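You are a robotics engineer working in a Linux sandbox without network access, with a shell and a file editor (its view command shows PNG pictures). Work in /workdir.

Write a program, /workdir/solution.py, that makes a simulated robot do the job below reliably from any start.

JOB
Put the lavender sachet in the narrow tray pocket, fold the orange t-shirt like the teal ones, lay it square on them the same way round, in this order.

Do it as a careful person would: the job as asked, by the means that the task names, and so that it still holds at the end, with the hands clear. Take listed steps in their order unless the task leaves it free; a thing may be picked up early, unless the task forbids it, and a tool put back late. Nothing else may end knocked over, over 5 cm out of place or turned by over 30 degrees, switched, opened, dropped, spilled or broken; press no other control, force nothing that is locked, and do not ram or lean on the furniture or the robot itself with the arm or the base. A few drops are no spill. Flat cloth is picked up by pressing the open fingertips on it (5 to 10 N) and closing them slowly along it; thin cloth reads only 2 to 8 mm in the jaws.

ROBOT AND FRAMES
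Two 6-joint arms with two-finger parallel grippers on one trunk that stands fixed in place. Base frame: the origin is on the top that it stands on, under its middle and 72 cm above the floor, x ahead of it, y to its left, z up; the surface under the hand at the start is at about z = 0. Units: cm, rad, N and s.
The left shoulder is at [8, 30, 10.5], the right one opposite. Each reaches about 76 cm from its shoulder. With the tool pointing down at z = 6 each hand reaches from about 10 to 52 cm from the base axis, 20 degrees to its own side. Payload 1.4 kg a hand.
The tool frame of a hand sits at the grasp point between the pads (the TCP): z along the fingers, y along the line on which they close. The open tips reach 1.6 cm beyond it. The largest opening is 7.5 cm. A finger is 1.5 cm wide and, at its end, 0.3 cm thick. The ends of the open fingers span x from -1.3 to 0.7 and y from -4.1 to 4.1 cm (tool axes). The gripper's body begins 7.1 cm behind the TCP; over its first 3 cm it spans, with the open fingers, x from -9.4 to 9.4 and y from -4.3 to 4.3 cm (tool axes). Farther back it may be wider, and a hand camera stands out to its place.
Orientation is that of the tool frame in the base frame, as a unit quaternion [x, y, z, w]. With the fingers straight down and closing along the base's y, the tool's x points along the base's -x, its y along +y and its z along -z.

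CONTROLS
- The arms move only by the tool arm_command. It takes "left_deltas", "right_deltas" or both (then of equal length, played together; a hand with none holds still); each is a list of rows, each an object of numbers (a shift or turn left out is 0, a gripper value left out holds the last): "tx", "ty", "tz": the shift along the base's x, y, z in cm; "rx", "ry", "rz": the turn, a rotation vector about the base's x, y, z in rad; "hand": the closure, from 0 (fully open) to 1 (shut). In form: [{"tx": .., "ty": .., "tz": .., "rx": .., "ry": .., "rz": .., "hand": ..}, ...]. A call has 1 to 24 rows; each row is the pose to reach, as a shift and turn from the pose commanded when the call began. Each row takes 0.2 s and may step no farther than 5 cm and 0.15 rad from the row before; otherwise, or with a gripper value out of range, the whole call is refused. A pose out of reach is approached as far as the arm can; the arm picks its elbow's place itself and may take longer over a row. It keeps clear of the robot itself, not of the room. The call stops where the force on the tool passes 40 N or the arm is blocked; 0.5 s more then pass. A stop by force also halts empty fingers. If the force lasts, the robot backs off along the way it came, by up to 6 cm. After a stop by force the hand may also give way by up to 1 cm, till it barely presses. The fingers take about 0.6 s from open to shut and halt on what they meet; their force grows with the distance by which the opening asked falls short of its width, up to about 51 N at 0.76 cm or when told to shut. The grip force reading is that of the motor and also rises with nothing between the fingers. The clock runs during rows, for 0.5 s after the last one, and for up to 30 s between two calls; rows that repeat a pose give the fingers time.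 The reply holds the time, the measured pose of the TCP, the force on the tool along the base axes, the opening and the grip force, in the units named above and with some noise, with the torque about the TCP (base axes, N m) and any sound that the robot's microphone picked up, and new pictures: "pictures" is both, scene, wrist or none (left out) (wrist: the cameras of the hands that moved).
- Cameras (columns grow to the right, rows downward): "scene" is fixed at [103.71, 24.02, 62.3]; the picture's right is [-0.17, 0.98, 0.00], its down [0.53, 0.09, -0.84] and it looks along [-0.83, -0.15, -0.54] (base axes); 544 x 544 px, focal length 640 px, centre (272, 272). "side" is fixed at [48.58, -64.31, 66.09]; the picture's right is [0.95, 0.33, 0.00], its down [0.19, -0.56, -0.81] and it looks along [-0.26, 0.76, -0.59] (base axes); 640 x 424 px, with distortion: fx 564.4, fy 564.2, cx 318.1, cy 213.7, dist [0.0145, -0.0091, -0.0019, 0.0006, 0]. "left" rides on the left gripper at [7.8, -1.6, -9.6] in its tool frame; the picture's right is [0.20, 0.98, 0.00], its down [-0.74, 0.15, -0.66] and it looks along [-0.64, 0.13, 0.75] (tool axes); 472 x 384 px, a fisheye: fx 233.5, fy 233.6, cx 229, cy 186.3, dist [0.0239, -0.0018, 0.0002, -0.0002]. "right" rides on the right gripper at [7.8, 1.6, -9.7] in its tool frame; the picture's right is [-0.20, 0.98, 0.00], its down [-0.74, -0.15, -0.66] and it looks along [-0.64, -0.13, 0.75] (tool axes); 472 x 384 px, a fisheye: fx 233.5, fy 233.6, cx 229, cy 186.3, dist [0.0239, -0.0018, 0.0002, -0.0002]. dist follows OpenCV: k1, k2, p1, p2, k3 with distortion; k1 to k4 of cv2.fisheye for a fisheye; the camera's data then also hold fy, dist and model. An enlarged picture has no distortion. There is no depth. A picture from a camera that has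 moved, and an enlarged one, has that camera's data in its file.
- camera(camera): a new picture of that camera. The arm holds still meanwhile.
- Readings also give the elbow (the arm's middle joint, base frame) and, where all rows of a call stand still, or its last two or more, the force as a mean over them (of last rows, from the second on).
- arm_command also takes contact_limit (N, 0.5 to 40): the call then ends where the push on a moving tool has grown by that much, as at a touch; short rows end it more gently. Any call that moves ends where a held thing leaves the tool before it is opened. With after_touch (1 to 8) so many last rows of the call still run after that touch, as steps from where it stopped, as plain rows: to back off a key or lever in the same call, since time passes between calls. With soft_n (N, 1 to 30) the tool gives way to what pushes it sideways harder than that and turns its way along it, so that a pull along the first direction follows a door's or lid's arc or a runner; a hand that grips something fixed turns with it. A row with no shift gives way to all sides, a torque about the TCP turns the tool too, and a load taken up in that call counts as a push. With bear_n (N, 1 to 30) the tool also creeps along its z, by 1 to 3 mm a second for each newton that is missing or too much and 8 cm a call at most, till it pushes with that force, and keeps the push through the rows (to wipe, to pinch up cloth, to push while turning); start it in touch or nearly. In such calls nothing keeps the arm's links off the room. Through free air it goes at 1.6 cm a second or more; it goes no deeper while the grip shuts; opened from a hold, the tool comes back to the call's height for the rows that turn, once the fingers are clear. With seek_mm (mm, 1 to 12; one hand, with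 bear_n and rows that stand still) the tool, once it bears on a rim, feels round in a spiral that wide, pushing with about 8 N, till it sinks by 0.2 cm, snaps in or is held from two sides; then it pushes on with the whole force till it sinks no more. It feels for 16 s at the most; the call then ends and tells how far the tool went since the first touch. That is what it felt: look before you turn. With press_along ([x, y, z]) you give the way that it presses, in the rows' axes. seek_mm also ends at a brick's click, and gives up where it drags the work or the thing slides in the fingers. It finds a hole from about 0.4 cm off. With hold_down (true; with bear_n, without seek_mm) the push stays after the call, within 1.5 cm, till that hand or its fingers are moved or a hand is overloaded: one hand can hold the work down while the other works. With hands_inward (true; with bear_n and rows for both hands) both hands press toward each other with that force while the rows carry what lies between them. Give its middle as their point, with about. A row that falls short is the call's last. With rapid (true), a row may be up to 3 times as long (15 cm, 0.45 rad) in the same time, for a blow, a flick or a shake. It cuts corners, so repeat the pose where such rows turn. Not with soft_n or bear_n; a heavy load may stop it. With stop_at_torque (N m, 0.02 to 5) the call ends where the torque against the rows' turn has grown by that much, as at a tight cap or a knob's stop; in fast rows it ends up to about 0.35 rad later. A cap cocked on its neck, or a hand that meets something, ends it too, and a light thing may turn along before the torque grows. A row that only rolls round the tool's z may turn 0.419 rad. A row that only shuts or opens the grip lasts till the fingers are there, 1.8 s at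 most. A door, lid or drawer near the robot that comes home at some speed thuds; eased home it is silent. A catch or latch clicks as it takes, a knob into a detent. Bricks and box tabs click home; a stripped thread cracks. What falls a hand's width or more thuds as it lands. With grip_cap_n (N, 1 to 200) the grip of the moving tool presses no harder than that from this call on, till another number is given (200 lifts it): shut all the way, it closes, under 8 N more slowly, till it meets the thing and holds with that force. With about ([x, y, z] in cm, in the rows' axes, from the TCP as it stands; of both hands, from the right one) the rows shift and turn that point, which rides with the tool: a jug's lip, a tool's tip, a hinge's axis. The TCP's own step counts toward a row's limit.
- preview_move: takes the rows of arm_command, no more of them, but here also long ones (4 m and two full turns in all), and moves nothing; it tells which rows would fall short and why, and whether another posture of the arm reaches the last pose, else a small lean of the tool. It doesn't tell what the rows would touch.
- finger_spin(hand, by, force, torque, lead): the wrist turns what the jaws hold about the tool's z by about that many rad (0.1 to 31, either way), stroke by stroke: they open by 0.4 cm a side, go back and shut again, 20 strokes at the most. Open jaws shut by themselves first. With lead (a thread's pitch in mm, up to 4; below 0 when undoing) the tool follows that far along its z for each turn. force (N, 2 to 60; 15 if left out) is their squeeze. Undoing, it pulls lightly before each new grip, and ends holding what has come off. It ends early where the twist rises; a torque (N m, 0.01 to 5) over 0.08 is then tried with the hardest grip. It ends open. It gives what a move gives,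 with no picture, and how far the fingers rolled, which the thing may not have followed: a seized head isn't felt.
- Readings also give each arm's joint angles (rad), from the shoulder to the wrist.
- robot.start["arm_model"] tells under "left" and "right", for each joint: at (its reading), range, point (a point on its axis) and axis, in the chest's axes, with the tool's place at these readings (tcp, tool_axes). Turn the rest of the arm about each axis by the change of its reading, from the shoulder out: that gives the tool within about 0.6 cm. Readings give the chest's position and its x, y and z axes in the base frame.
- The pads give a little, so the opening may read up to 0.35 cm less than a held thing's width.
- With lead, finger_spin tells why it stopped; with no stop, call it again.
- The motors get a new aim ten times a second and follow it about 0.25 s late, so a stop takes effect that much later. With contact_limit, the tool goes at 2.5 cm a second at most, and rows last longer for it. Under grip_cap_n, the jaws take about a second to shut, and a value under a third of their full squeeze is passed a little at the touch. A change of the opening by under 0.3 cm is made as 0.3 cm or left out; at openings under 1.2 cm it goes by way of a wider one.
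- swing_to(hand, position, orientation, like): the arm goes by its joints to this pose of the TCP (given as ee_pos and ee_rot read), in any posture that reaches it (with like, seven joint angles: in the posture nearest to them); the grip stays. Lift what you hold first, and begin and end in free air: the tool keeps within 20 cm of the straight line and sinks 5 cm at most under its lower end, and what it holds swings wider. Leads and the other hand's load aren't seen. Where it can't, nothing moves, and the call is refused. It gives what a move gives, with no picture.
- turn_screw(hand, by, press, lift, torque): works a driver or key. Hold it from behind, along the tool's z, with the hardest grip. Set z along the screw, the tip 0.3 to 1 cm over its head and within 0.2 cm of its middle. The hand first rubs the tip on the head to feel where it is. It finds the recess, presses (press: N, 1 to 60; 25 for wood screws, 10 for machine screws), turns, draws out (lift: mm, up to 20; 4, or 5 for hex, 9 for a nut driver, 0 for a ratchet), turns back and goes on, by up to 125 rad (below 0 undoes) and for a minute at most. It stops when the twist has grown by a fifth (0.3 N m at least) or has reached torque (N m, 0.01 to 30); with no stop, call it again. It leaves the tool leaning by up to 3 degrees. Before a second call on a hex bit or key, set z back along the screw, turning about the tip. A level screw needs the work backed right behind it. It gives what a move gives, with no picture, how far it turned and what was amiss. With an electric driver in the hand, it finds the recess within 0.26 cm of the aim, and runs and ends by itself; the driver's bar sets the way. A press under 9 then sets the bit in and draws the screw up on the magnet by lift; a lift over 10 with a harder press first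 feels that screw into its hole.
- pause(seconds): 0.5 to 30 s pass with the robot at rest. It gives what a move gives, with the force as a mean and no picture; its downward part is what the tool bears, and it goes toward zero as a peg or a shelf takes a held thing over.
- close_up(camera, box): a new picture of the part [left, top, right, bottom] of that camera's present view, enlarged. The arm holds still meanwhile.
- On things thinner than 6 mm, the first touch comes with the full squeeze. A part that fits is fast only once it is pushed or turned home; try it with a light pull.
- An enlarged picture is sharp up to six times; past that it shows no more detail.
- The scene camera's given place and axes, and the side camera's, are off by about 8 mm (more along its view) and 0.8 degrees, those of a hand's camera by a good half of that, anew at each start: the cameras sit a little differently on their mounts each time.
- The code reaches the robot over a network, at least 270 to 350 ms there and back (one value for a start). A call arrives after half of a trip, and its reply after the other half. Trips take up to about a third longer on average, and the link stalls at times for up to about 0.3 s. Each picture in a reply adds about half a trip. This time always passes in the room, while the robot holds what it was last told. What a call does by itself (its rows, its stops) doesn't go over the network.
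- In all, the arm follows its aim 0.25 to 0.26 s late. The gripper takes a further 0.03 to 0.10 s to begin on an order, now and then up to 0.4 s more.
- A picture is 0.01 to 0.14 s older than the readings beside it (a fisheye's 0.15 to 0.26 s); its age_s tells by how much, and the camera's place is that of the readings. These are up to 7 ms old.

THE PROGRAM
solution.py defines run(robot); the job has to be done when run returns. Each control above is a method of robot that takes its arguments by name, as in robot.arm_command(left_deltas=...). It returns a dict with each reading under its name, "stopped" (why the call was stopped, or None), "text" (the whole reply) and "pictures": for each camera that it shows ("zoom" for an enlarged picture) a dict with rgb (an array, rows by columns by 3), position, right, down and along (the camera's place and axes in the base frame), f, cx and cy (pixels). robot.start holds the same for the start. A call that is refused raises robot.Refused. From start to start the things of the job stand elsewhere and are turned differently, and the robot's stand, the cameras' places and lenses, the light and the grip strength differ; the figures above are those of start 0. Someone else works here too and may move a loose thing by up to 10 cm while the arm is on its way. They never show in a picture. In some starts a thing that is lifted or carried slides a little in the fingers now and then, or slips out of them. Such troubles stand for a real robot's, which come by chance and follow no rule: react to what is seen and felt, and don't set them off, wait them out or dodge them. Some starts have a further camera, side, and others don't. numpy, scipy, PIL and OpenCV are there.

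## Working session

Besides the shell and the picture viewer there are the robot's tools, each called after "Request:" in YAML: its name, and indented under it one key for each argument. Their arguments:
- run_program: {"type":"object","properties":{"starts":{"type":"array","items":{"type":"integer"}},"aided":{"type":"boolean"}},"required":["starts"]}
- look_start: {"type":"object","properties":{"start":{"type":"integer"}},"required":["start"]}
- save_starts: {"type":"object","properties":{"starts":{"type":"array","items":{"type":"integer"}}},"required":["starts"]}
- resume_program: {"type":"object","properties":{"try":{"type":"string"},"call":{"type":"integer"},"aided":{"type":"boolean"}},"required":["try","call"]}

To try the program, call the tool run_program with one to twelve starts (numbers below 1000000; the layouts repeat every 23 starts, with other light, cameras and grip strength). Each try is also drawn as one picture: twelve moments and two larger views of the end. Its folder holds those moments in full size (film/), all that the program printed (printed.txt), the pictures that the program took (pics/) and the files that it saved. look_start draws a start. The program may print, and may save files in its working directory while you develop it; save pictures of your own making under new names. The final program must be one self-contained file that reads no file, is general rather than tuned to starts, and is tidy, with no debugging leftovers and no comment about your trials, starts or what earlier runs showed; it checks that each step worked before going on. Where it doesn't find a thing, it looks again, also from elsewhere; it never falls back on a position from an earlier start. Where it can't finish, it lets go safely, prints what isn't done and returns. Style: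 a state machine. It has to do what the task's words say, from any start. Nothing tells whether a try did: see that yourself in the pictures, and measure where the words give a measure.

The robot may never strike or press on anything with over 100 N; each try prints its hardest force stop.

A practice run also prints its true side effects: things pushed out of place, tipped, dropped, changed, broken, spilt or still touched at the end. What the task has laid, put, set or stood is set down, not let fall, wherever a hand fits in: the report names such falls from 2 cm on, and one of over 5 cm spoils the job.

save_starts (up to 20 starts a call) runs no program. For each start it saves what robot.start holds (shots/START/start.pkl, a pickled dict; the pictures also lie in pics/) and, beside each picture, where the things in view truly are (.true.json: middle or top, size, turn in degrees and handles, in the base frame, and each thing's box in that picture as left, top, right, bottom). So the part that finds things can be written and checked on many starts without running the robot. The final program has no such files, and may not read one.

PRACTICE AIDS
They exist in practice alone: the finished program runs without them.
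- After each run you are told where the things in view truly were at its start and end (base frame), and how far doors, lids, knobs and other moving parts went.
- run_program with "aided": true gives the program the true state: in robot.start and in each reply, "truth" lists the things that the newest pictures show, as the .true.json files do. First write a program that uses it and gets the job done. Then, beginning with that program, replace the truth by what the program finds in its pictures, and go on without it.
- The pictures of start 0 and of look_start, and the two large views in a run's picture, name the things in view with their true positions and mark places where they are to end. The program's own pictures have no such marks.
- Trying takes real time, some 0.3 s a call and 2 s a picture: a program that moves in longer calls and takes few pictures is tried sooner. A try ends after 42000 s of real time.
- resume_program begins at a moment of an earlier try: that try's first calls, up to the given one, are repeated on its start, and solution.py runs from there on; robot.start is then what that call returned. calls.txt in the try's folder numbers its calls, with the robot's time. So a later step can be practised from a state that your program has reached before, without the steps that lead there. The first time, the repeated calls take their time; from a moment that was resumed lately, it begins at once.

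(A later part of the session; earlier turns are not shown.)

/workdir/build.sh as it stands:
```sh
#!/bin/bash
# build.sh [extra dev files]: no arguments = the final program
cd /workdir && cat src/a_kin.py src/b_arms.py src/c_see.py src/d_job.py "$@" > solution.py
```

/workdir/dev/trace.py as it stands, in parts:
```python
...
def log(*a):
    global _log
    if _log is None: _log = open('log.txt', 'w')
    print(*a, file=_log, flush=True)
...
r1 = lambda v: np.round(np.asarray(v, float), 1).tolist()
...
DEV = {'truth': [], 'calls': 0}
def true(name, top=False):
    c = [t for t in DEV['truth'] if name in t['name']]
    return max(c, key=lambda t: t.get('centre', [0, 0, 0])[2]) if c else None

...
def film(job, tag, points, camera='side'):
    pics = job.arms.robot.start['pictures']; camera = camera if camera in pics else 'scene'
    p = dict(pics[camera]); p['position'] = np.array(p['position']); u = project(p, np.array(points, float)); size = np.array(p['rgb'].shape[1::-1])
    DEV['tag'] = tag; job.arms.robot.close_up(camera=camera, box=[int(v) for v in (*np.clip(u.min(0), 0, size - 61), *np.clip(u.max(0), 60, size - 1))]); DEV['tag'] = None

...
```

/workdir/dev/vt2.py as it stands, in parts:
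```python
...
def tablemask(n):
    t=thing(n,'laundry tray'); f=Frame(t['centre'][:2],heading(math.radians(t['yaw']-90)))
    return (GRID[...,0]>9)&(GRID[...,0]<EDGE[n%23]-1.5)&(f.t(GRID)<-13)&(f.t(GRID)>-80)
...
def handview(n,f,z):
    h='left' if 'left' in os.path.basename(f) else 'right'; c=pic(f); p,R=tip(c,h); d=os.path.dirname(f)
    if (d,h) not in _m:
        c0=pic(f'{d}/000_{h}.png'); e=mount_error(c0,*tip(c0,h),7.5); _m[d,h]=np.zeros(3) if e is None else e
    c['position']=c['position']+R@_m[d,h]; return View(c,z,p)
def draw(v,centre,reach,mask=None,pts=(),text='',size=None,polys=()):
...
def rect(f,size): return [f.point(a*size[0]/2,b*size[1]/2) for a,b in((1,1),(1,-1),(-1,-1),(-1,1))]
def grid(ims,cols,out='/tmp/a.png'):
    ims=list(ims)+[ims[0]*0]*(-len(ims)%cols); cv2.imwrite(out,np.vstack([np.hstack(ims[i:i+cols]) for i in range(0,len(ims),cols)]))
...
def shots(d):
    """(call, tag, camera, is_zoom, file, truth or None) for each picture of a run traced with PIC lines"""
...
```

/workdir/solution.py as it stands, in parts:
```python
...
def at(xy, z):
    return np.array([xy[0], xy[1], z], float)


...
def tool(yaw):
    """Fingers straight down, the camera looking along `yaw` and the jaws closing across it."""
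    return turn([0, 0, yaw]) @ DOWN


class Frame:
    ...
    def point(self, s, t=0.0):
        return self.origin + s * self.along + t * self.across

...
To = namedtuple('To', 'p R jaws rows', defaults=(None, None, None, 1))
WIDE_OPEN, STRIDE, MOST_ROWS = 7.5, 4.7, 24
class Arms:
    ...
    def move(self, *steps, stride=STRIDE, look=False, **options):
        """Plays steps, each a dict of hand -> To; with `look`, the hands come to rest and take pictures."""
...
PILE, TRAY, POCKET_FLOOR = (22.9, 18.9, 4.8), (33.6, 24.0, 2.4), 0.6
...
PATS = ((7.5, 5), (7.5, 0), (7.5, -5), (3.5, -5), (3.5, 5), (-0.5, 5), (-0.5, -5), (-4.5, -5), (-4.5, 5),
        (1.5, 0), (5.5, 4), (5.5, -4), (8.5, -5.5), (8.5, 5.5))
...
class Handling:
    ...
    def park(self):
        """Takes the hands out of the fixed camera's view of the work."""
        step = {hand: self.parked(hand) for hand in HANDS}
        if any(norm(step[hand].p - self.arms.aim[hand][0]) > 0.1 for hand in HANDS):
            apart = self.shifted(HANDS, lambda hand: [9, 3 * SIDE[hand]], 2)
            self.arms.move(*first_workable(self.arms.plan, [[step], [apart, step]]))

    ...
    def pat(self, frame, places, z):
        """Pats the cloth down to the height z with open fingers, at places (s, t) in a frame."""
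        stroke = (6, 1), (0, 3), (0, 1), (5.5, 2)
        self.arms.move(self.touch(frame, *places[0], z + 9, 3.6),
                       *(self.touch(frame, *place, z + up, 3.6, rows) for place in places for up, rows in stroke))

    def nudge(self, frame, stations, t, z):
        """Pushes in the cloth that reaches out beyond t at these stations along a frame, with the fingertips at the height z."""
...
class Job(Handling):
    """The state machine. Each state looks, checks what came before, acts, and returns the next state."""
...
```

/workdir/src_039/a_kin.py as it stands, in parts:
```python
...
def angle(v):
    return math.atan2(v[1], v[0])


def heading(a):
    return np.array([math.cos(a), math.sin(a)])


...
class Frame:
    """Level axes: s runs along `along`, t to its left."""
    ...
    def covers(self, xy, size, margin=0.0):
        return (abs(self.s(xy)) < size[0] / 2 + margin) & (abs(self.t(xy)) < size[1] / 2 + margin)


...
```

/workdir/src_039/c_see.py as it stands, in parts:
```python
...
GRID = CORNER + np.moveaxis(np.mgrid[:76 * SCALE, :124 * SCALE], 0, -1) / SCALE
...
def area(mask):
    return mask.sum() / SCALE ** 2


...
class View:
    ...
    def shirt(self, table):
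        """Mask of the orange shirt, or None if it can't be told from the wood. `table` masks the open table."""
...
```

View /workdir/runs/039_start1007/film.png

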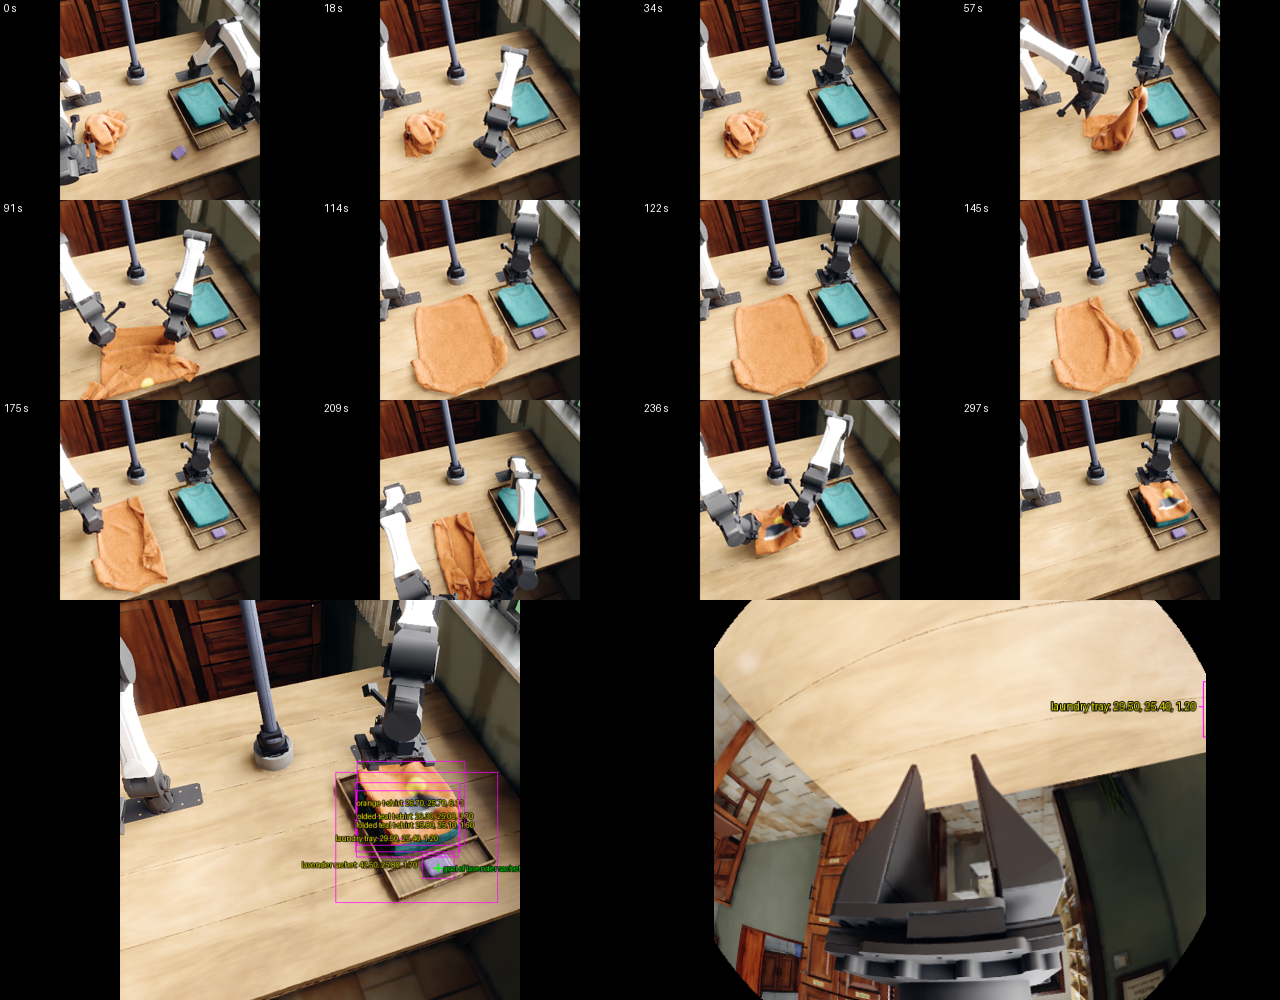

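```bash
cd /workdir; cat > fend.py <<'E'
"""fend.py run starts: the last film frame, cropped around the teal/orange pile"""
import sys,glob,cv2,numpy as np
run=sys.argv[1]; ims=[]
for n in sys.argv[2:]:
    im=cv2.imread(sorted(glob.glob(f'runs/{run}_start{n}/film/11_*.png'))[0]); f0=cv2.imread(sorted(glob.glob(f'runs/{run}_start{n}/film/00_*.png'))[0])
    lab=cv2.cvtColor(f0,cv2.COLOR_BGR2Lab).astype(float); m=(lab[...,1]<128-14)&(lab[...,2]<128+8)
    k,l,s,c=cv2.connectedComponentsWithStats(m.astype(np.uint8)); i=1+s[1:,4].argmax(); x,y=c[i].astype(int); r=int(max(s[i,2],s[i,3])*.75)
    p=cv2.copyMakeBorder(im,200,200,200,200,0)[y+200-r:y+200+r,x+200-r:x+200+r]; p=cv2.resize(p,(400,400),interpolation=cv2.INTER_CUBIC); cv2.putText(p,n,(3,14),0,.5,(255,255,255),1); ims.append(p)
ims+=[ims[0]*0]*(-len(ims)%4); cv2.imwrite('/tmp/a.png',np.vstack([np.hstack(ims[i:i+4]) for i in range(0,len(ims),4)]))
E
python fend.py 039 $(seq 1000 1011)
```

```text
(no output)
```

View /tmp/a.png

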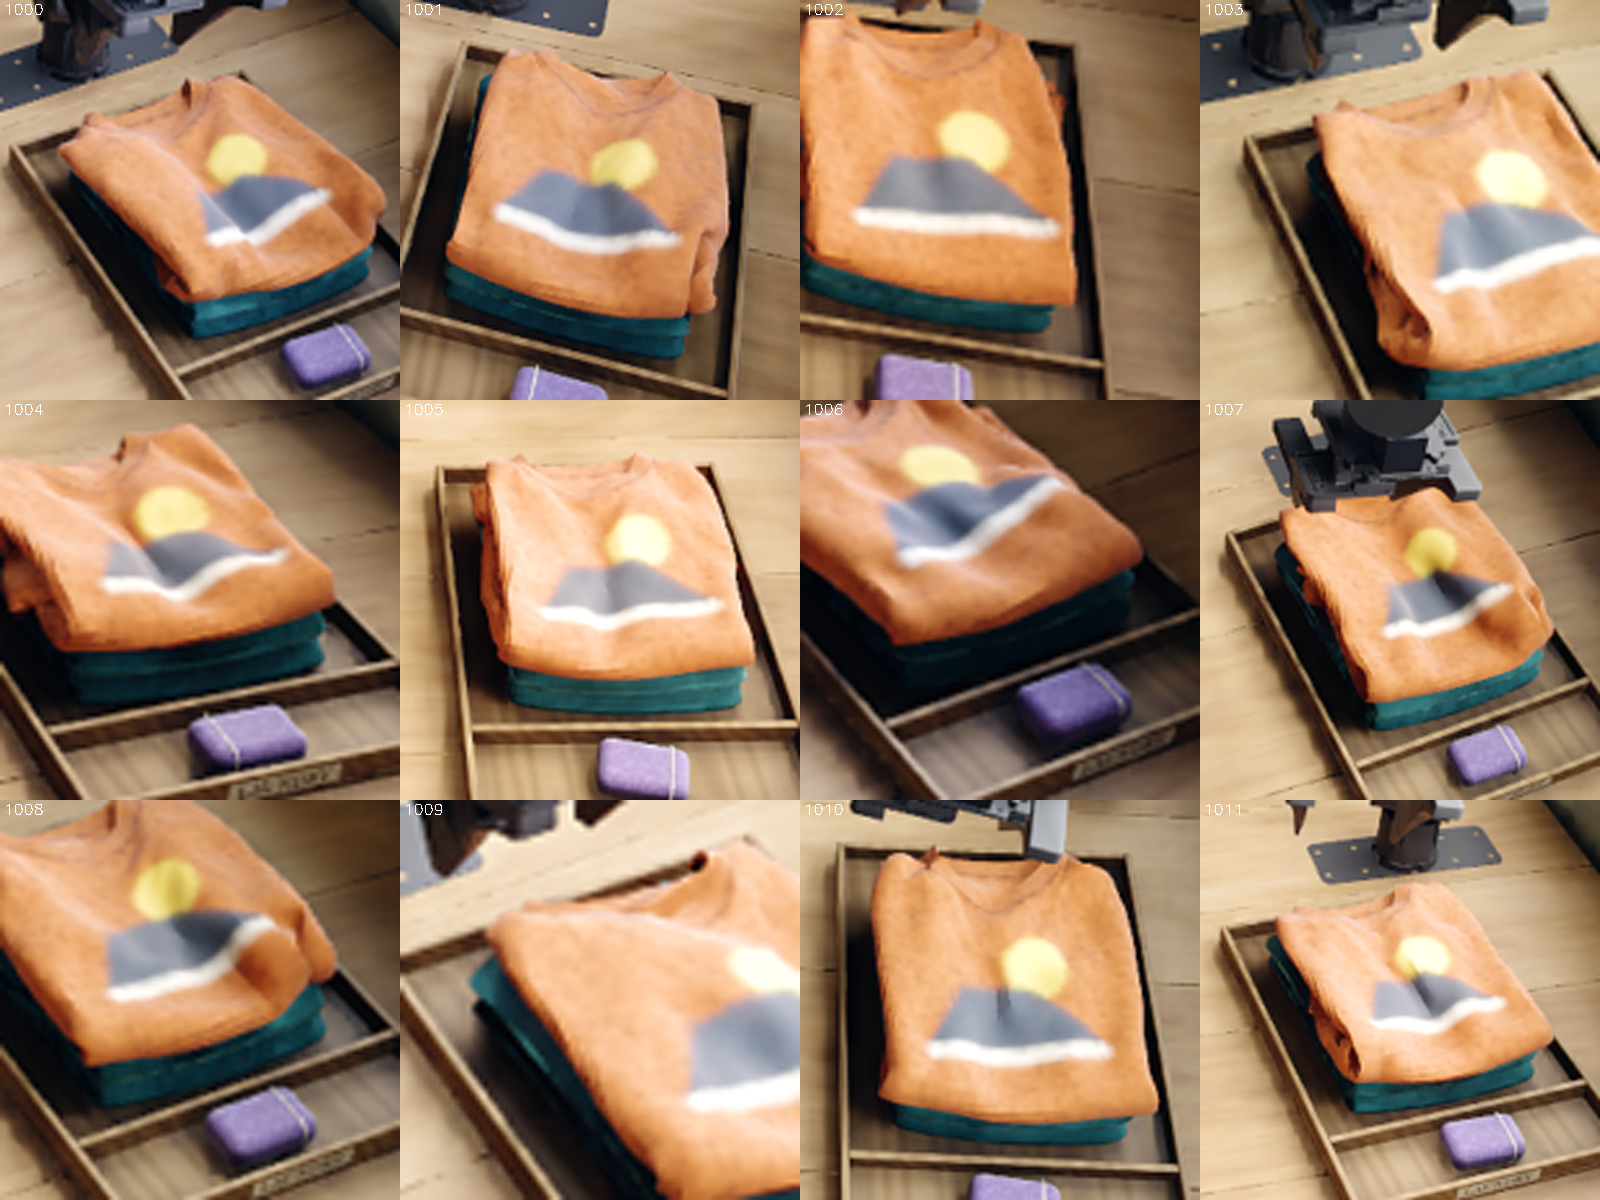

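```bash
cd /workdir; cat fin2.py; for d in runs/038_start*; do echo $d; grep RESULT $d/log.txt | grep -v "RESULT end"; done
```

```text
"""fin2.py run starts: zooms tagged end / tucked + last wrist top view"""
exec(open('/workdir/dev/vt2.py').read())
run=sys.argv[1]; ims=[]; C=int(os.environ.get('C',300)); tags=os.environ.get('T','end,tucked').split(',')
for n in map(int,sys.argv[2:]):
    d=f'runs/{run}_start{n}'; L=open(d+'/log.txt').read().splitlines(); E=json.loads([l for l in L if l.startswith('END')][-1][4:]); S=shots(d)
    c=np.zeros((C,len(tags)*C,3),np.uint8)
    for i,tag in enumerate(tags):
        z=[x for x in S if x[1]==tag and x[3]]
        if z:
            im=cv2.imread(z[-1][4]); s=C/max(im.shape[:2]); im=cv2.resize(im,None,fx=s,fy=s,interpolation=cv2.INTER_AREA)[:C,:C]; c[:im.shape[0],i*C:i*C+im.shape[1]]=im
    cv2.putText(c,str(n),(2,14),0,.5,(255,255,255),2)
    ims.append(c)
grid(ims,int(os.environ.get('K',3)))
runs/038_start452
RESULT laid s [-10.6, 8.7, 10.4, -9.0, -10.0] t [-6.3, -8.5, 7.6, 8.6, 0.9] top 9.9 cz 6.8 teal [0.0, 0.1] 0
RESULT patted s [-11.0, 9.0, 10.9, -10.0, -10.5] t [-6.4, -8.5, 7.6, 8.4, 0.6] top 8.7 cz 6.2 teal [0.0, 0.1] 0
RESULT tucked s [-11.0, 8.3, 10.9, -10.0, -10.5] t [-6.4, -9.2, 7.4, 8.4, 0.6] top 8.7 cz 6.2 teal [0.0, 0.1] 0
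runs/038_start462
RESULT laid s [-9.1, 10.1, 10.8, -8.7, -10.2] t [-8.1, -8.9, 8.5, 9.9, 1.7] top 9.1 cz 6.5 teal [-0.2, 0.0] 0
RESULT patted s [-9.7, -9.6, 10.4, 11.5, -10.7] t [9.6, -8.1, -8.9, 8.2, 1.5] top 8.1 cz 6.1 teal [-0.2, 0.0] 0
RESULT tucked s [-9.7, -9.6, 10.5, 11.5, -10.7] t [9.6, -8.1, -8.7, 8.2, 1.5] top 8.2 cz 6.1 teal [-0.2, 0.0] 0
runs/038_start463
RESULT laid s [-9.5, -9.2, 9.4, 10.2, -9.7] t [7.8, -9.5, -10.1, 8.7, -0.8] top 8.8 cz 6.3 teal [0.0, 0.0] 0
RESULT patted s [-9.1, -9.3, 9.5, 10.6, -9.9] t [8.0, -9.5, -10.1, 8.7, -0.7] top 8.6 cz 6.0 teal [0.0, 0.0] 0
RESULT tucked s [-9.1, -9.0, 9.7, 10.7, -9.9] t [8.1, -9.6, -8.6, 8.7, -0.7] top 9.0 cz 6.0 teal [0.0, 0.0] 0
runs/038_start464
RESULT laid s [-10.0, -9.9, 11.1, 9.9, -8.6] t [6.2, -7.6, -7.6, 9.4, -1.5] top 9.0 cz 6.4 teal [-0.1, 0.0] 0
RESULT patted s [-9.7, -10.1, 10.9, 10.5, -9.5] t [6.7, -7.7, -8.0, 9.4, -1.5] top 8.0 cz 6.0 teal [-0.1, 0.0] 0
RESULT tucked s [-9.7, -10.1, 11.0, 10.7, -9.5] t [6.7, -7.7, -7.9, 9.0, -1.5] top 8.0 cz 6.0 teal [-0.1, 0.0] 0
runs/038_start466
RESULT laid s [-11.5, -9.5, 10.4, 9.9, -11.0] t [7.4, -9.6, -8.4, 8.1, -1.0] top 8.9 cz 6.3 teal [0.0, 0.0] 0
RESULT patted s [-12.0, -10.1, 10.5, 9.4, -11.4] t [7.0, -9.6, -8.5, 8.8, -1.2] top 8.0 cz 6.0 teal [0.0, 0.0] 0
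RESULT tucked s [-12.0, -10.1, 10.6, 9.5, -11.4] t [7.0, -9.6, -8.5, 8.8, -1.2] top 8.0 cz 6.0 teal [0.0, 0.0] 0
runs/038_start468
RESULT laid s [-10.0, -8.3, 11.0, 10.0, -9.6] t [8.2, -9.1, -8.5, 9.0, -1.3] top 8.9 cz 6.4 teal [0.0, 0.0] 0
RESULT patted s [-10.5, -9.1, 10.6, 10.2, -10.0] t [8.4, -8.9, -9.2, 9.0, -1.1] top 7.8 cz 6.0 teal [0.0, 0.0] 0
RESULT tucked s [-10.5, -9.0, 11.3, 10.4, -10.0] t [8.4, -8.9, -8.2, 8.8, -1.1] top 8.0 cz 6.0 teal [0.0, 0.0] 0
runs/038_start470
RESULT laid s [-10.6, -9.9, 10.2, 9.2, -10.6] t [7.3, -9.6, -9.0, 8.5, -1.3] top 9.2 cz 6.3 teal [0.0, 0.0] 0
RESULT patted s [-10.5, 10.3, 9.6, -11.2, -10.9] t [-9.3, -8.9, 8.4, 7.3, -1.2] top 7.7 cz 6.0 teal [0.0, 0.0] 0
RESULT tucked s [-11.2, -10.5, 10.4, 9.6, -10.9] t [7.3, -9.3, -8.7, 8.2, -1.2] top 7.8 cz 6.0 teal [0.0, 0.0] 0
runs/038_start471
RESULT laid s [-10.2, -9.0, 10.3, 8.8, -10.1] t [7.1, -8.8, -7.7, 10.5, -0.7] top 9.9 cz 6.4 teal [0.0, 0.0] 0
RESULT patted s [-10.8, -9.1, 10.5, 8.9, -10.4] t [6.9, -9.1, -7.9, 10.6, -0.9] top 8.7 cz 6.0 teal [0.0, 0.0] 0
RESULT tucked s [-10.7, -9.1, 10.4, 8.8, -10.4] t [7.0, -9.1, -8.0, 10.1, -0.9] top 9.0 cz 6.0 teal [0.0, 0.0] 0
runs/038_start472
RESULT laid s [-10.1, -10.0, 8.4, 9.4, -10.2] t [7.6, -10.2, -8.4, 10.7, -0.1] top 9.7 cz 6.5 teal [0.1, -0.1] 0
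RESULT patted s [-10.3, -9.8, 8.6, 9.8, -10.5] t [7.3, -10.5, -8.6, 10.8, -0.2] top 8.1 cz 6.1 teal [0.1, -0.1] 0
RESULT tucked s [-10.3, -9.8, 8.6, 10.0, -10.5] t [7.3, -10.5, -8.5, 10.0, -0.2] top 8.4 cz 6.1 teal [0.1, -0.1] 0
runs/038_start474
RESULT laid s [-10.7, -11.2, 8.4, 9.6, -11.3] t [8.8, -7.0, -9.3, 9.5, 0.5] top 9.4 cz 6.4 teal [0.0, 0.0] 0
RESULT patted s [-11.4, -11.6, 9.2, 9.7, -11.8] t [8.5, -7.3, -9.0, 9.5, 0.3] top 8.1 cz 6.0 teal [0.0, 0.0] 0
RESULT tucked s [-11.4, -11.6, 9.1, 10.1, -11.8] t [8.5, -7.3, -8.5, 8.8, 0.3] top 8.3 cz 6.1 teal [0.0, 0.0] 0
runs/038_start480
RESULT laid s [-10.4, 9.5, 10.5, -9.4, -10.0] t [-7.0, -7.7, 9.6, 9.1, 1.7] top 9.1 cz 6.4 teal [0.2, 0.0] -1
RESULT patted s [-10.6, 9.8, 10.8, -10.1, -10.5] t [-7.0, -7.8, 10.1, 9.1, 1.8] top 7.9 cz 6.0 teal [0.2, 0.0] -1
RESULT tucked s [-10.6, 9.8, 11.4, -10.1, -10.5] t [-7.0, -7.8, 9.1, 9.1, 1.8] top 7.9 cz 6.0 teal [0.2, 0.0] -1
runs/038_start482
RESULT laid s [-8.9, -8.9, 10.7, 10.2, -9.5] t [9.1, -7.2, -8.2, 9.6, 0.5] top 9.2 cz 6.4 teal [0.0, 0.0] 0
RESULT patted s [-10.0, -9.7, 10.7, 10.5, -10.1] t [8.8, -6.8, -8.3, 9.8, 0.6] top 8.1 cz 6.0 teal [0.0, 0.0] 0
RESULT tucked s [-10.0, -9.7, 10.7, 10.5, -10.1] t [8.8, -6.8, -8.3, 9.6, 0.6] top 8.1 cz 6.0 teal [0.0, 0.0] 0
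```

```bash
cd /workdir; T=patted,tucked C=270 python fin2.py 038 452 462 463 464 466 468 470 471 472 474 480 482
```

```text
(no output)
```

View /tmp/a.png

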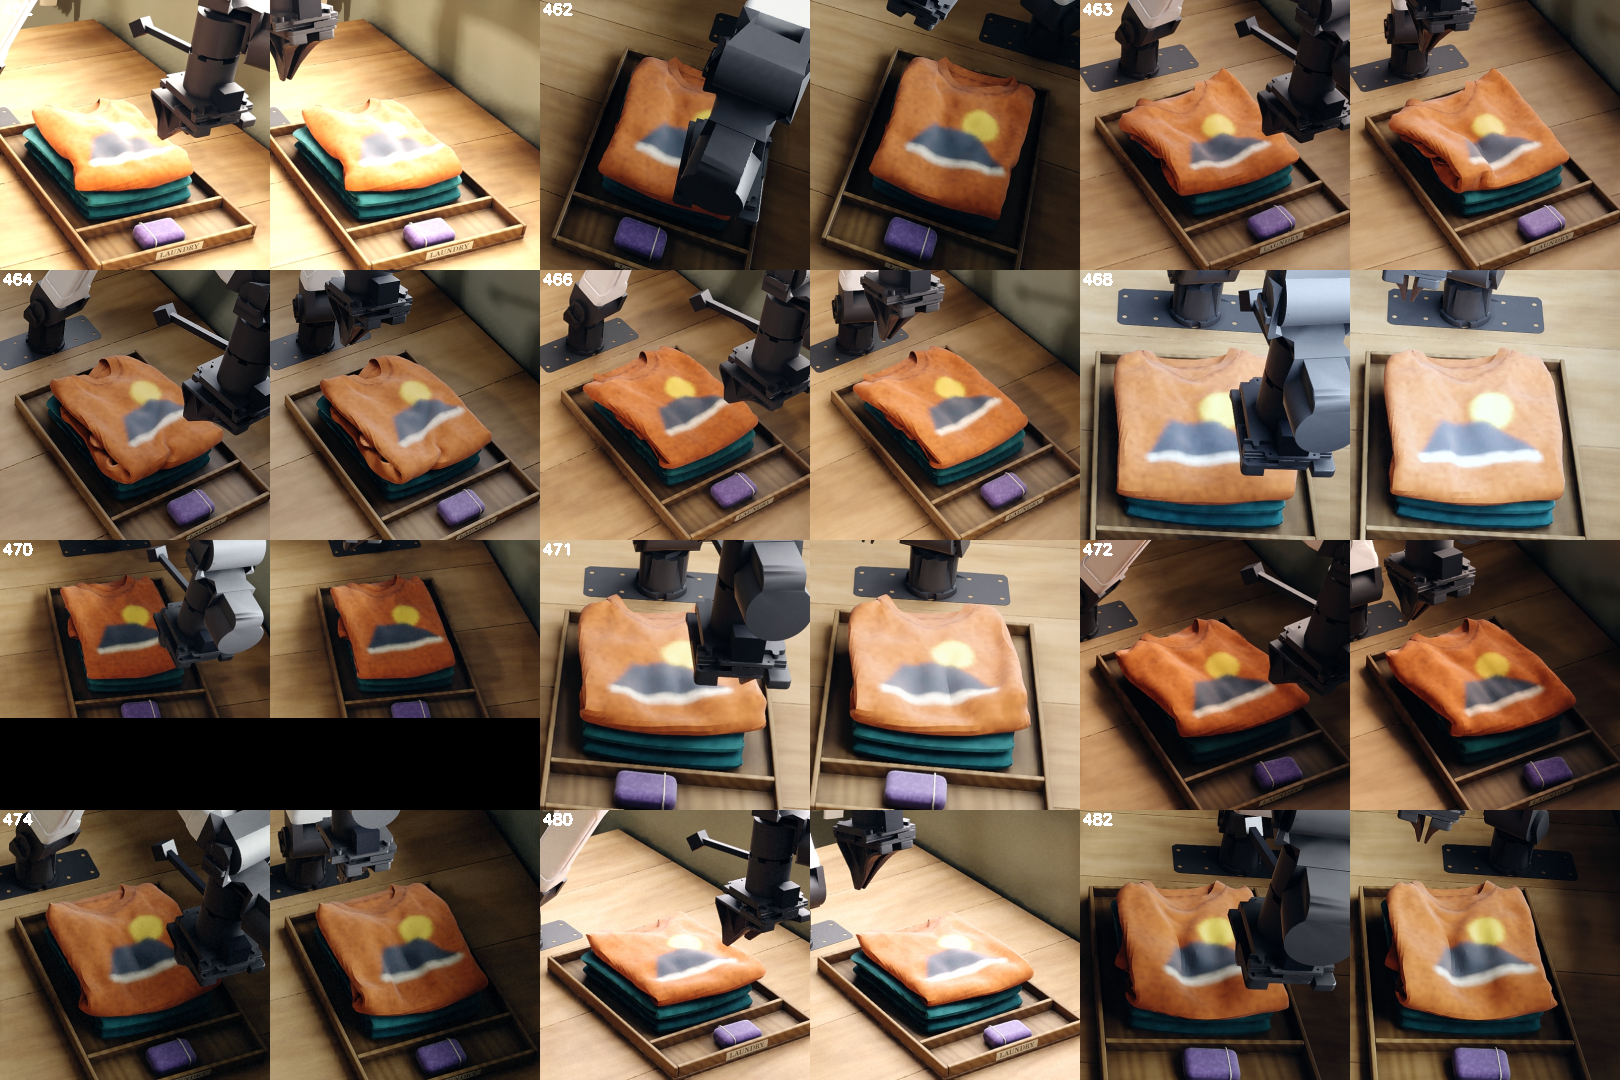

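```bash
cd /workdir; cat > stick.py <<'E'
"""how far the outline leaves the shirt's own best rectangle, in the final top views"""
exec(open('/workdir/dev/vt2.py').read())
def cases(runs):
    for run in runs:
        if os.path.exists(f'/workdir/dev/end{run}.txt'):
            for n,(x,y,yaw,*_) in eval(open(f'/workdir/dev/end{run}.txt').read()).items():
                yield n,Frame([x,y],heading(math.radians(yaw-90))),sorted(glob.glob(f'runs/{run}_start{n}/pics/*_left.png'),key=no)[-1]
        else:
            for d in sorted(glob.glob(f'runs/{run}_start*')):
                n=int(d.split('start')[1]); L=open(d+'/log.txt').read().splitlines(); E=json.loads([l for l in L if l.startswith('END')][-1][4:])
                t=max((t for t in E if 'teal' in t['name']),key=lambda t:t['centre'][2])
                yield n,Frame(t['centre'][:2],heading(math.radians(t['yaw']-90))),[x for x in shots(d) if x[2]=='left' and not x[3]][-1][4]
ims=[]
for n,P,f in cases(sys.argv[1:]):
    v=handview(n,f,6.3); m=v.shirt(tablemask(n)|P.covers(GRID,(22.9,18.9),2.0)); q=GRID[m]
    c,(a,b),deg=cv2.minAreaRect(np.float32(q)); yaw=(math.radians(deg)-angle(P.along)+math.pi/4)%(math.pi/2)-math.pi/4
    F=Frame(q.mean(0),heading(angle(P.along)+yaw)); s,t=F.s(q),F.t(q); out=[]
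    for u,w,half in((s,t,7),(t,s,9)):
        lanes=[abs(w-k)<.3 for k in np.arange(-half-2,half+2.1,.5)]
        for sg in(-1,1):
            prof=np.array([(sg*u[l]).max() for l in lanes if l.any()]); out.append(prof.max()-np.median(prof))
    print(n,'yaw',round(math.degrees(yaw)),'out near/far/right/left',np.round(out,1),'fill',round(area(m)/a/b,2),'rect',round(max(a,b),1),round(min(a,b),1))
    ims.append(draw(v,P.origin,15,mask=m,size=260,text=str(n)))
grid(ims,6)
E
OMP_NUM_THREADS=1 python stick.py 038 039
```

```text
452 yaw -5 out near/far/right/left [1.3 0.8 1.  0.3] fill 0.87 rect 24.0 17.6
462 yaw -2 out near/far/right/left [1.  0.  0.6 0.6] fill 0.88 rect 23.8 18.8
463 yaw 0 out near/far/right/left [0.8 0.4 1.1 0.7] fill 0.87 rect 22.4 21.2
464 yaw 0 out near/far/right/left [1.5 0.4 0.7 0.3] fill 0.87 rect 22.8 18.7
466 yaw 4 out near/far/right/left [0.9 0.3 0.5 0.3] fill 0.92 rect 22.6 18.5
468 yaw 5 out near/far/right/left [1.1 1.2 0.9 4.4] fill 0.61 rect 18.5 14.2
470 yaw 2 out near/far/right/left [1.  0.2 0.2 0.8] fill 0.9 rect 22.4 18.4
471 yaw 1 out near/far/right/left [1.4 0.2 0.2 0.6] fill 0.91 rect 22.8 19.2
472 yaw 1 out near/far/right/left [1.2 1.2 0.3 0.3] fill 0.85 rect 23.8 19.6
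474 yaw -1 out near/far/right/left [1.  0.4 0.2 0.2] fill 0.92 rect 23.0 18.2
480 yaw -1 out near/far/right/left [1.  0.4 0.2 0.3] fill 0.9 rect 24.2 19.3
482 yaw 3 out near/far/right/left [0.8 0.6 0.3 0.9] fill 0.87 rect 24.4 20.1
1000 yaw 1 out near/far/right/left [1.2 0.6 0.4 0.8] fill 0.86 rect 23.6 19.6
1001 yaw -1 out near/far/right/left [1.4 0.3 0.3 0.5] fill 0.88 rect 23.3 18.9
1002 yaw 2 out near/far/right/left [1.1 0.2 0.6 1.1] fill 0.85 rect 22.0 19.0
1003 yaw 2 out near/far/right/left [0.6 0.5 0.3 0.4] fill 0.92 rect 23.7 18.7
1004 yaw -4 out near/far/right/left [1.2 0.5 0.5 0.2] fill 0.89 rect 23.2 19.3
1005 yaw 7 out near/far/right/left [0.5 1.  0.9 0.6] fill 0.58 rect 24.0 19.7
1006 yaw 5 out near/far/right/left [1.1 0.2 1.  0.7] fill 0.85 rect 22.5 19.4
1007 yaw -4 out near/far/right/left [1.  0.6 0.6 1.6] fill 0.84 rect 23.0 19.4
1008 yaw -3 out near/far/right/left [1.2 0.4 0.2 0.4] fill 0.89 rect 22.6 18.8
1009 yaw -2 out near/far/right/left [1.5 0.8 0.3 0.7] fill 0.85 rect 24.1 18.9
1010 yaw 0 out near/far/right/left [1.  0.6 0.2 1.2] fill 0.87 rect 23.4 19.8
1011 yaw 0 out near/far/right/left [0.5 0.2 0.3 1.1] fill 0.88 rect 23.8 19.7
```

View /tmp/a.png

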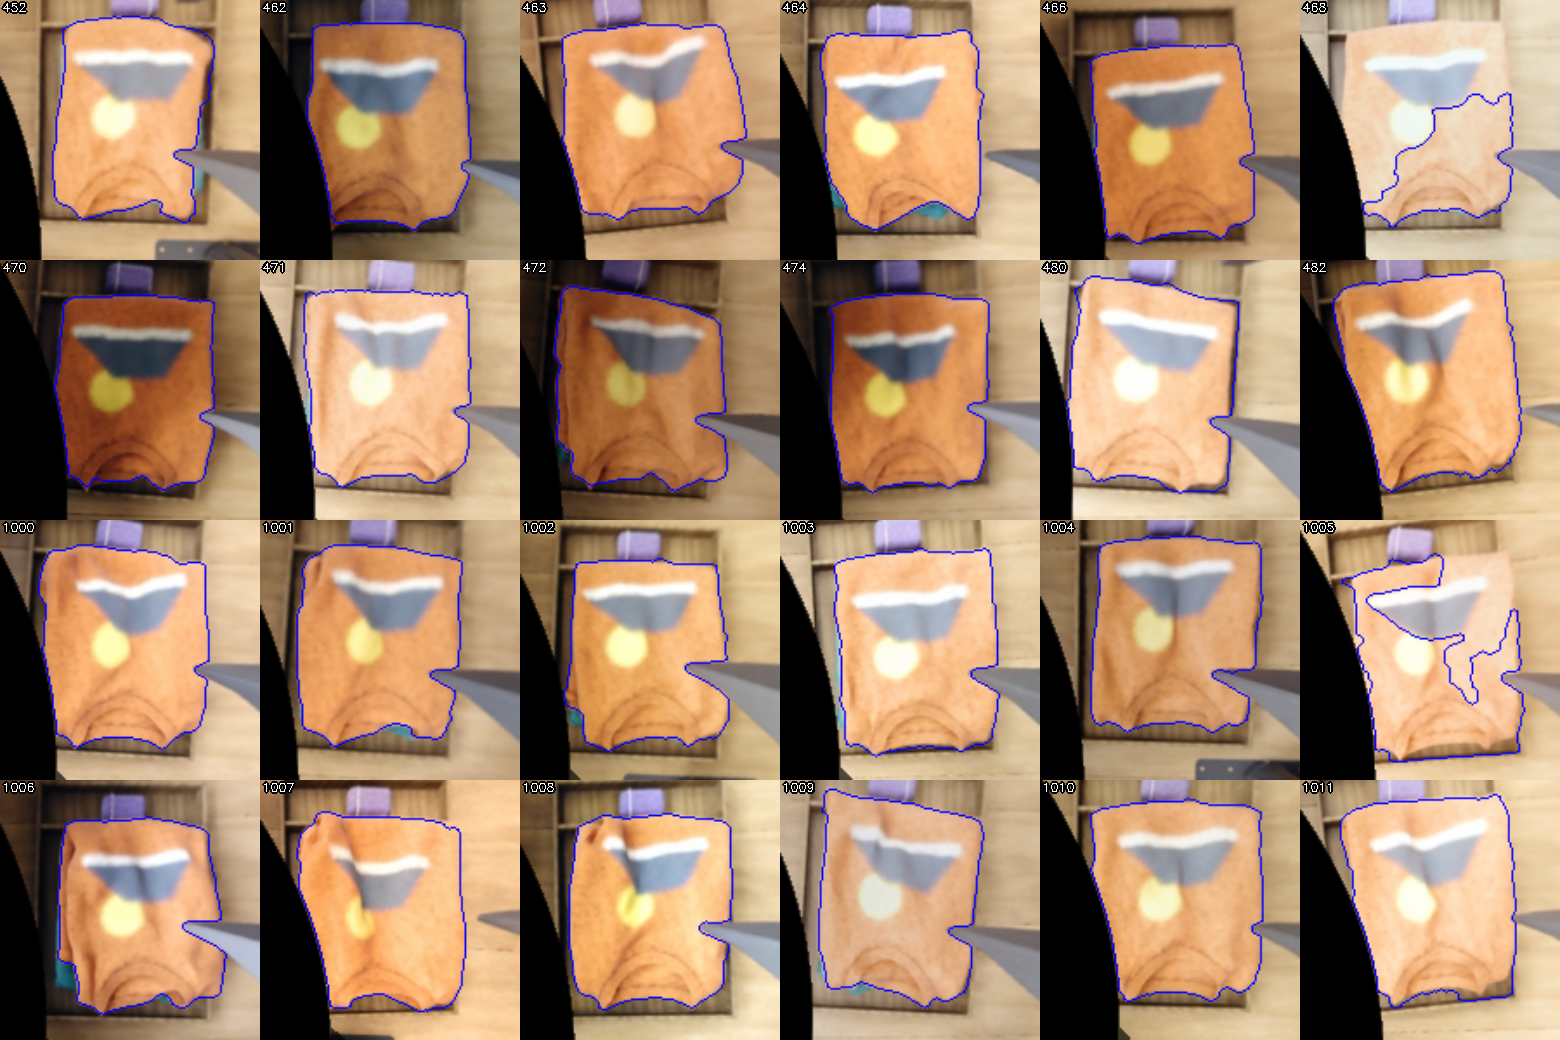

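```bash
cd /workdir; for r in 029 030 031 032 033 036 037 038; do echo "== $r $(ls -d runs/${r}_* | wc -l)"; for d in runs/${r}_*; do [ -f $d/log.txt ] && grep -H "^TROUBLE\|^CRASH\|FAULT" $d/log.txt | sed 's/runs.//; s/.log.txt//' | cut -c1-150; done; done
```

```text
== 029 12
029_start18:  FAULT stopped in row 6 (right hand): the arm was blocked (arm near the robot's body); the commanded pose is now the measured one | time_
029_start18:TROUBLE fold_in_half stopped in row 6 (right hand): the arm was blocked (arm near the robot's body); the commanded pose is now the measure
029_start21:  FAULT the controller broke the call off; the robot may have moved | time_s: 254.6 left_ee_pos: [37.08, 23.79, 15.9] left_ee_rot: [0.02, 
029_start21:TROUBLE stack the controller broke the call off; the robot may have moved
029_start21:CRASH Traceback (most recent call last):
029_start7:  FAULT the controller broke the call off; the robot may have moved | time_s: 241.2 left_ee_pos: [34.9, 24.61, 15.82] left_ee_rot: [0.03, 0
029_start7:TROUBLE stack the controller broke the call off; the robot may have moved
029_start7:CRASH Traceback (most recent call last):
029_start9:TROUBLE check_fold the right hand cannot reach [ 16.  -23.2  12.8]
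029_start9:TROUBLE check_fold the right hand cannot reach [ 16.  -23.2  12.8]
029_start9:TROUBLE check_fold the right hand cannot reach [ 16.  -23.2  12.8]
029_start9:TROUBLE check_fold the right hand cannot reach [ 16.  -23.2  12.8]
== 030 12
030_start299:TROUBLE spread_by_hem the fingers close on nothing
030_start299:  FAULT stopped in row 2 (left hand): the force on the tool passed its limit at 40 N (the readings are from after the stop); the commande
030_start299:TROUBLE check_flat the shirt's sides don't show
030_start299:TROUBLE spread_by_hem the right hand cannot work at [ 13.6 -35.5  -0.5]
030_start299:TROUBLE check_flat the shirt's sides don't show
030_start299:TROUBLE spread_by_hem the right hand cannot work at [ 13.3 -35.6  -0.5]
030_start299:TROUBLE check_flat the shirt's sides don't show
030_start299:TROUBLE spread_by_hem the right hand cannot work at [ 13.3 -35.6  -0.5]
030_start299:TROUBLE check_flat the shirt's sides don't show
== 031 12
031_start325:TROUBLE fold_in_half the fingers close on nothing
031_start325:  FAULT a hand fell short | time_s: 219.7 left_ee_pos: [54.33, 4.7, 1.92] left_ee_rot: [0.41, 0.826, -0.295, 0.25] left_force: [-7.1, 0.6
031_start325:TROUBLE stack the teal pile doesn't show from close by
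031_start325:TROUBLE stack the teal pile doesn't show from close by
031_start325:TROUBLE stack the teal pile doesn't show from close by
031_start325:TROUBLE stack the teal pile doesn't show from close by
031_start342:TROUBLE stack the fingers missed some layers of the folded shirt
== 032 12
032_start366:  FAULT the controller broke the call off; the robot may have moved | time_s: 94.5 left_ee_pos: [29.84, 0.9, 2.13] left_ee_rot: [-0.186, 
== 033 12
033_start376:TROUBLE stack the fingers missed some layers of the folded shirt
033_start378:TROUBLE stow_sachet the fingers missed the sachet
033_start378:TROUBLE stow_sachet the fingers missed the sachet
033_start378:TROUBLE stow_sachet the sachet is not in sight
033_start378:TROUBLE stow_sachet the sachet is not in sight
033_start382:  FAULT the controller broke the call off; the robot may have moved | time_s: 219.5 left_ee_pos: [25.86, 27.41, 20.41] left_ee_rot: [0.01
== 036 12
== 037 12
037_start452:TROUBLE stack the fingers missed some layers of the folded shirt
037_start452:TROUBLE stack the fingers missed some layers of the folded shirt
037_start452:TROUBLE stack the fingers missed some layers of the folded shirt
037_start452:TROUBLE stack the fingers missed some layers of the folded shirt
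== 038 12
038_start471:  FAULT stopped in row 10 (left hand): the held thing left the tool; the commanded pose is now the measured one | time_s: 34.2 left_ee_po
038_start471:TROUBLE stow_sachet stopped in row 10 (left hand): the held thing left the tool; the commanded pose is now the measured one
```

```bash
cd /workdir; cp solution.py /workdir/final_039.py; cat > dev/v040.py <<'E'

def report(tag):
    t, s, t0 = true('teal'), true('orange'), DEV['teal0']; f = Frame(t['centre'][:2], heading(math.radians(t['yaw'] - 90))); q = np.array(s.get('corners', s.get('own_corners', [[0, 0, 0]])) + [s.get('neck', [0, 0, 0])])[:, :2]
    log('RESULT', tag, 's', r1(f.s(q)), 't', r1(f.t(q)), 'top', s.get('top_z'), 'cz', s['centre'][2], 'teal', r1(np.array(t['centre']) - t0['centre'])[:2], round(t['yaw'] - t0['yaw']))
def top(job, tag, zoom=True):
    m = job.pile_middle; DEV['tag'] = tag
    job.arms.move({'left': To(at(m.point(0, 2.5), 20), tool(angle(m.along) - 1.5), WIDE_OPEN)}, look=True); DEV['tag'] = None
    if zoom: film(job, tag, [at(m.point(a, b), z) for a in (-15, 15) for b in (-13, 13) for z in (2, 11)], job.eyes.fixed)
    try: report(tag)
    except Exception as e: log('no report', e)

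def smooth(self):
    self.park(); m = self.pile_middle
    self.pat(m, PATS, PILE[2] + 0.5); top(self, 'patted')
    for side in (1, -1): self.nudge(m, (9.0, 6.0), side * PILE[1] / 2, PILE[2] + 1.0)
    top(self, 'gentle')
    self.pat(m, ((7.5, -5.0), (4.0, -5.5), (4.0, 5.5), (7.5, 5.0)), PILE[2] + 0.5); top(self, 'repat')
    self.pat(m, ((0.5, 5.5), (-3.0, 5.5), (-7.0, 5.5), (-7.0, -5.5), (-3.0, -5.5), (0.5, -5.5)), PILE[2] + 0.5); top(self, 'near')
    return self.check_stack
Job.smooth = smooth
DEV['retrace'] = ('smooth',)
LIMIT = 420
E
./build.sh dev/trace.py dev/v040.py; OMP_NUM_THREADS=1 timeout 560 python dev/mock2.py 0 2 7 9 2>&1 | tail; tail -12 /tmp/mock/start0/log.txt | cut -c1-170
```

```text
0 sim 292 cpu 13 piled {} Done.
2 sim 294 cpu 15 piled {} Done.
7 sim 293 cpu 14 piled {} Done.
9 sim 295 cpu 13 piled {} Done.
[286.8 real 0] n13 gap43.0 l cmd[30.9, 32.0, 20.0] at[30.9, 32.0, 20.0] Fz0 w7.5 left
  PIC 109 near scene zoom
TRUTH near 286.75 109 {"name": "orange t-shirt", "centre": [28.8, -18.3, 3.2], "corners": [[19.5, -12.7, 0.2], [34.7, -29.0, 0.3], [38.2, -24.5, 0.4], [25.4, -6.0, 0.8]],
RESULT near s [-12.1, 2.8, 6.4, -6.1, -11.0] t [-42.3, -58.9, -54.4, -35.7, -44.7] top 11.1 cz 3.2 teal [0.0, 0.0] 0
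STATE check_stack frame [22.0, -3.5, -0.1]
  PIC 110 check_stack - left
[288.8 real 0] n3 gap44.5 l cmd[30.9, 30.5, 20.0] at[30.9, 30.5, 20.0] Fz0 w7.5 left
  extents [-10.5, 10.7, -8.9, 9.1]
[291.7 real 0] n10 gap41.7 l cmd[26.0, 21.9, 19.0] at[26.0, 21.9, 19.0] Fz0 w7.5 r cmd[26.0, -30.1, 19.0] at[26.0, -30.1, 19.0] Fz0 w3.0 
END [{"name": "lavender sachet", "centre": [51.0, 12.0, 1.1], "size": [6.2, 4.0, 2.2], "yaw": 100.0, "tilt": 0, "foot_top_z": [0.0, 2.2], "box": [228, 448, 279, 483]}, {"
TEAL moved [0.0, 0.0, 0.0] 0.0
VERDICT s [-12.1, 2.8, 6.4, -6.1] t [-42.3, -58.9, -54.4, -35.7] top 11.1 neck [-11.0, -44.7, 0.5] own [[5.0, -48.7, 0.1], [-2.3, -48.5, 0.1], [-6.5, -37.6, 0.1], [1.4, -
```

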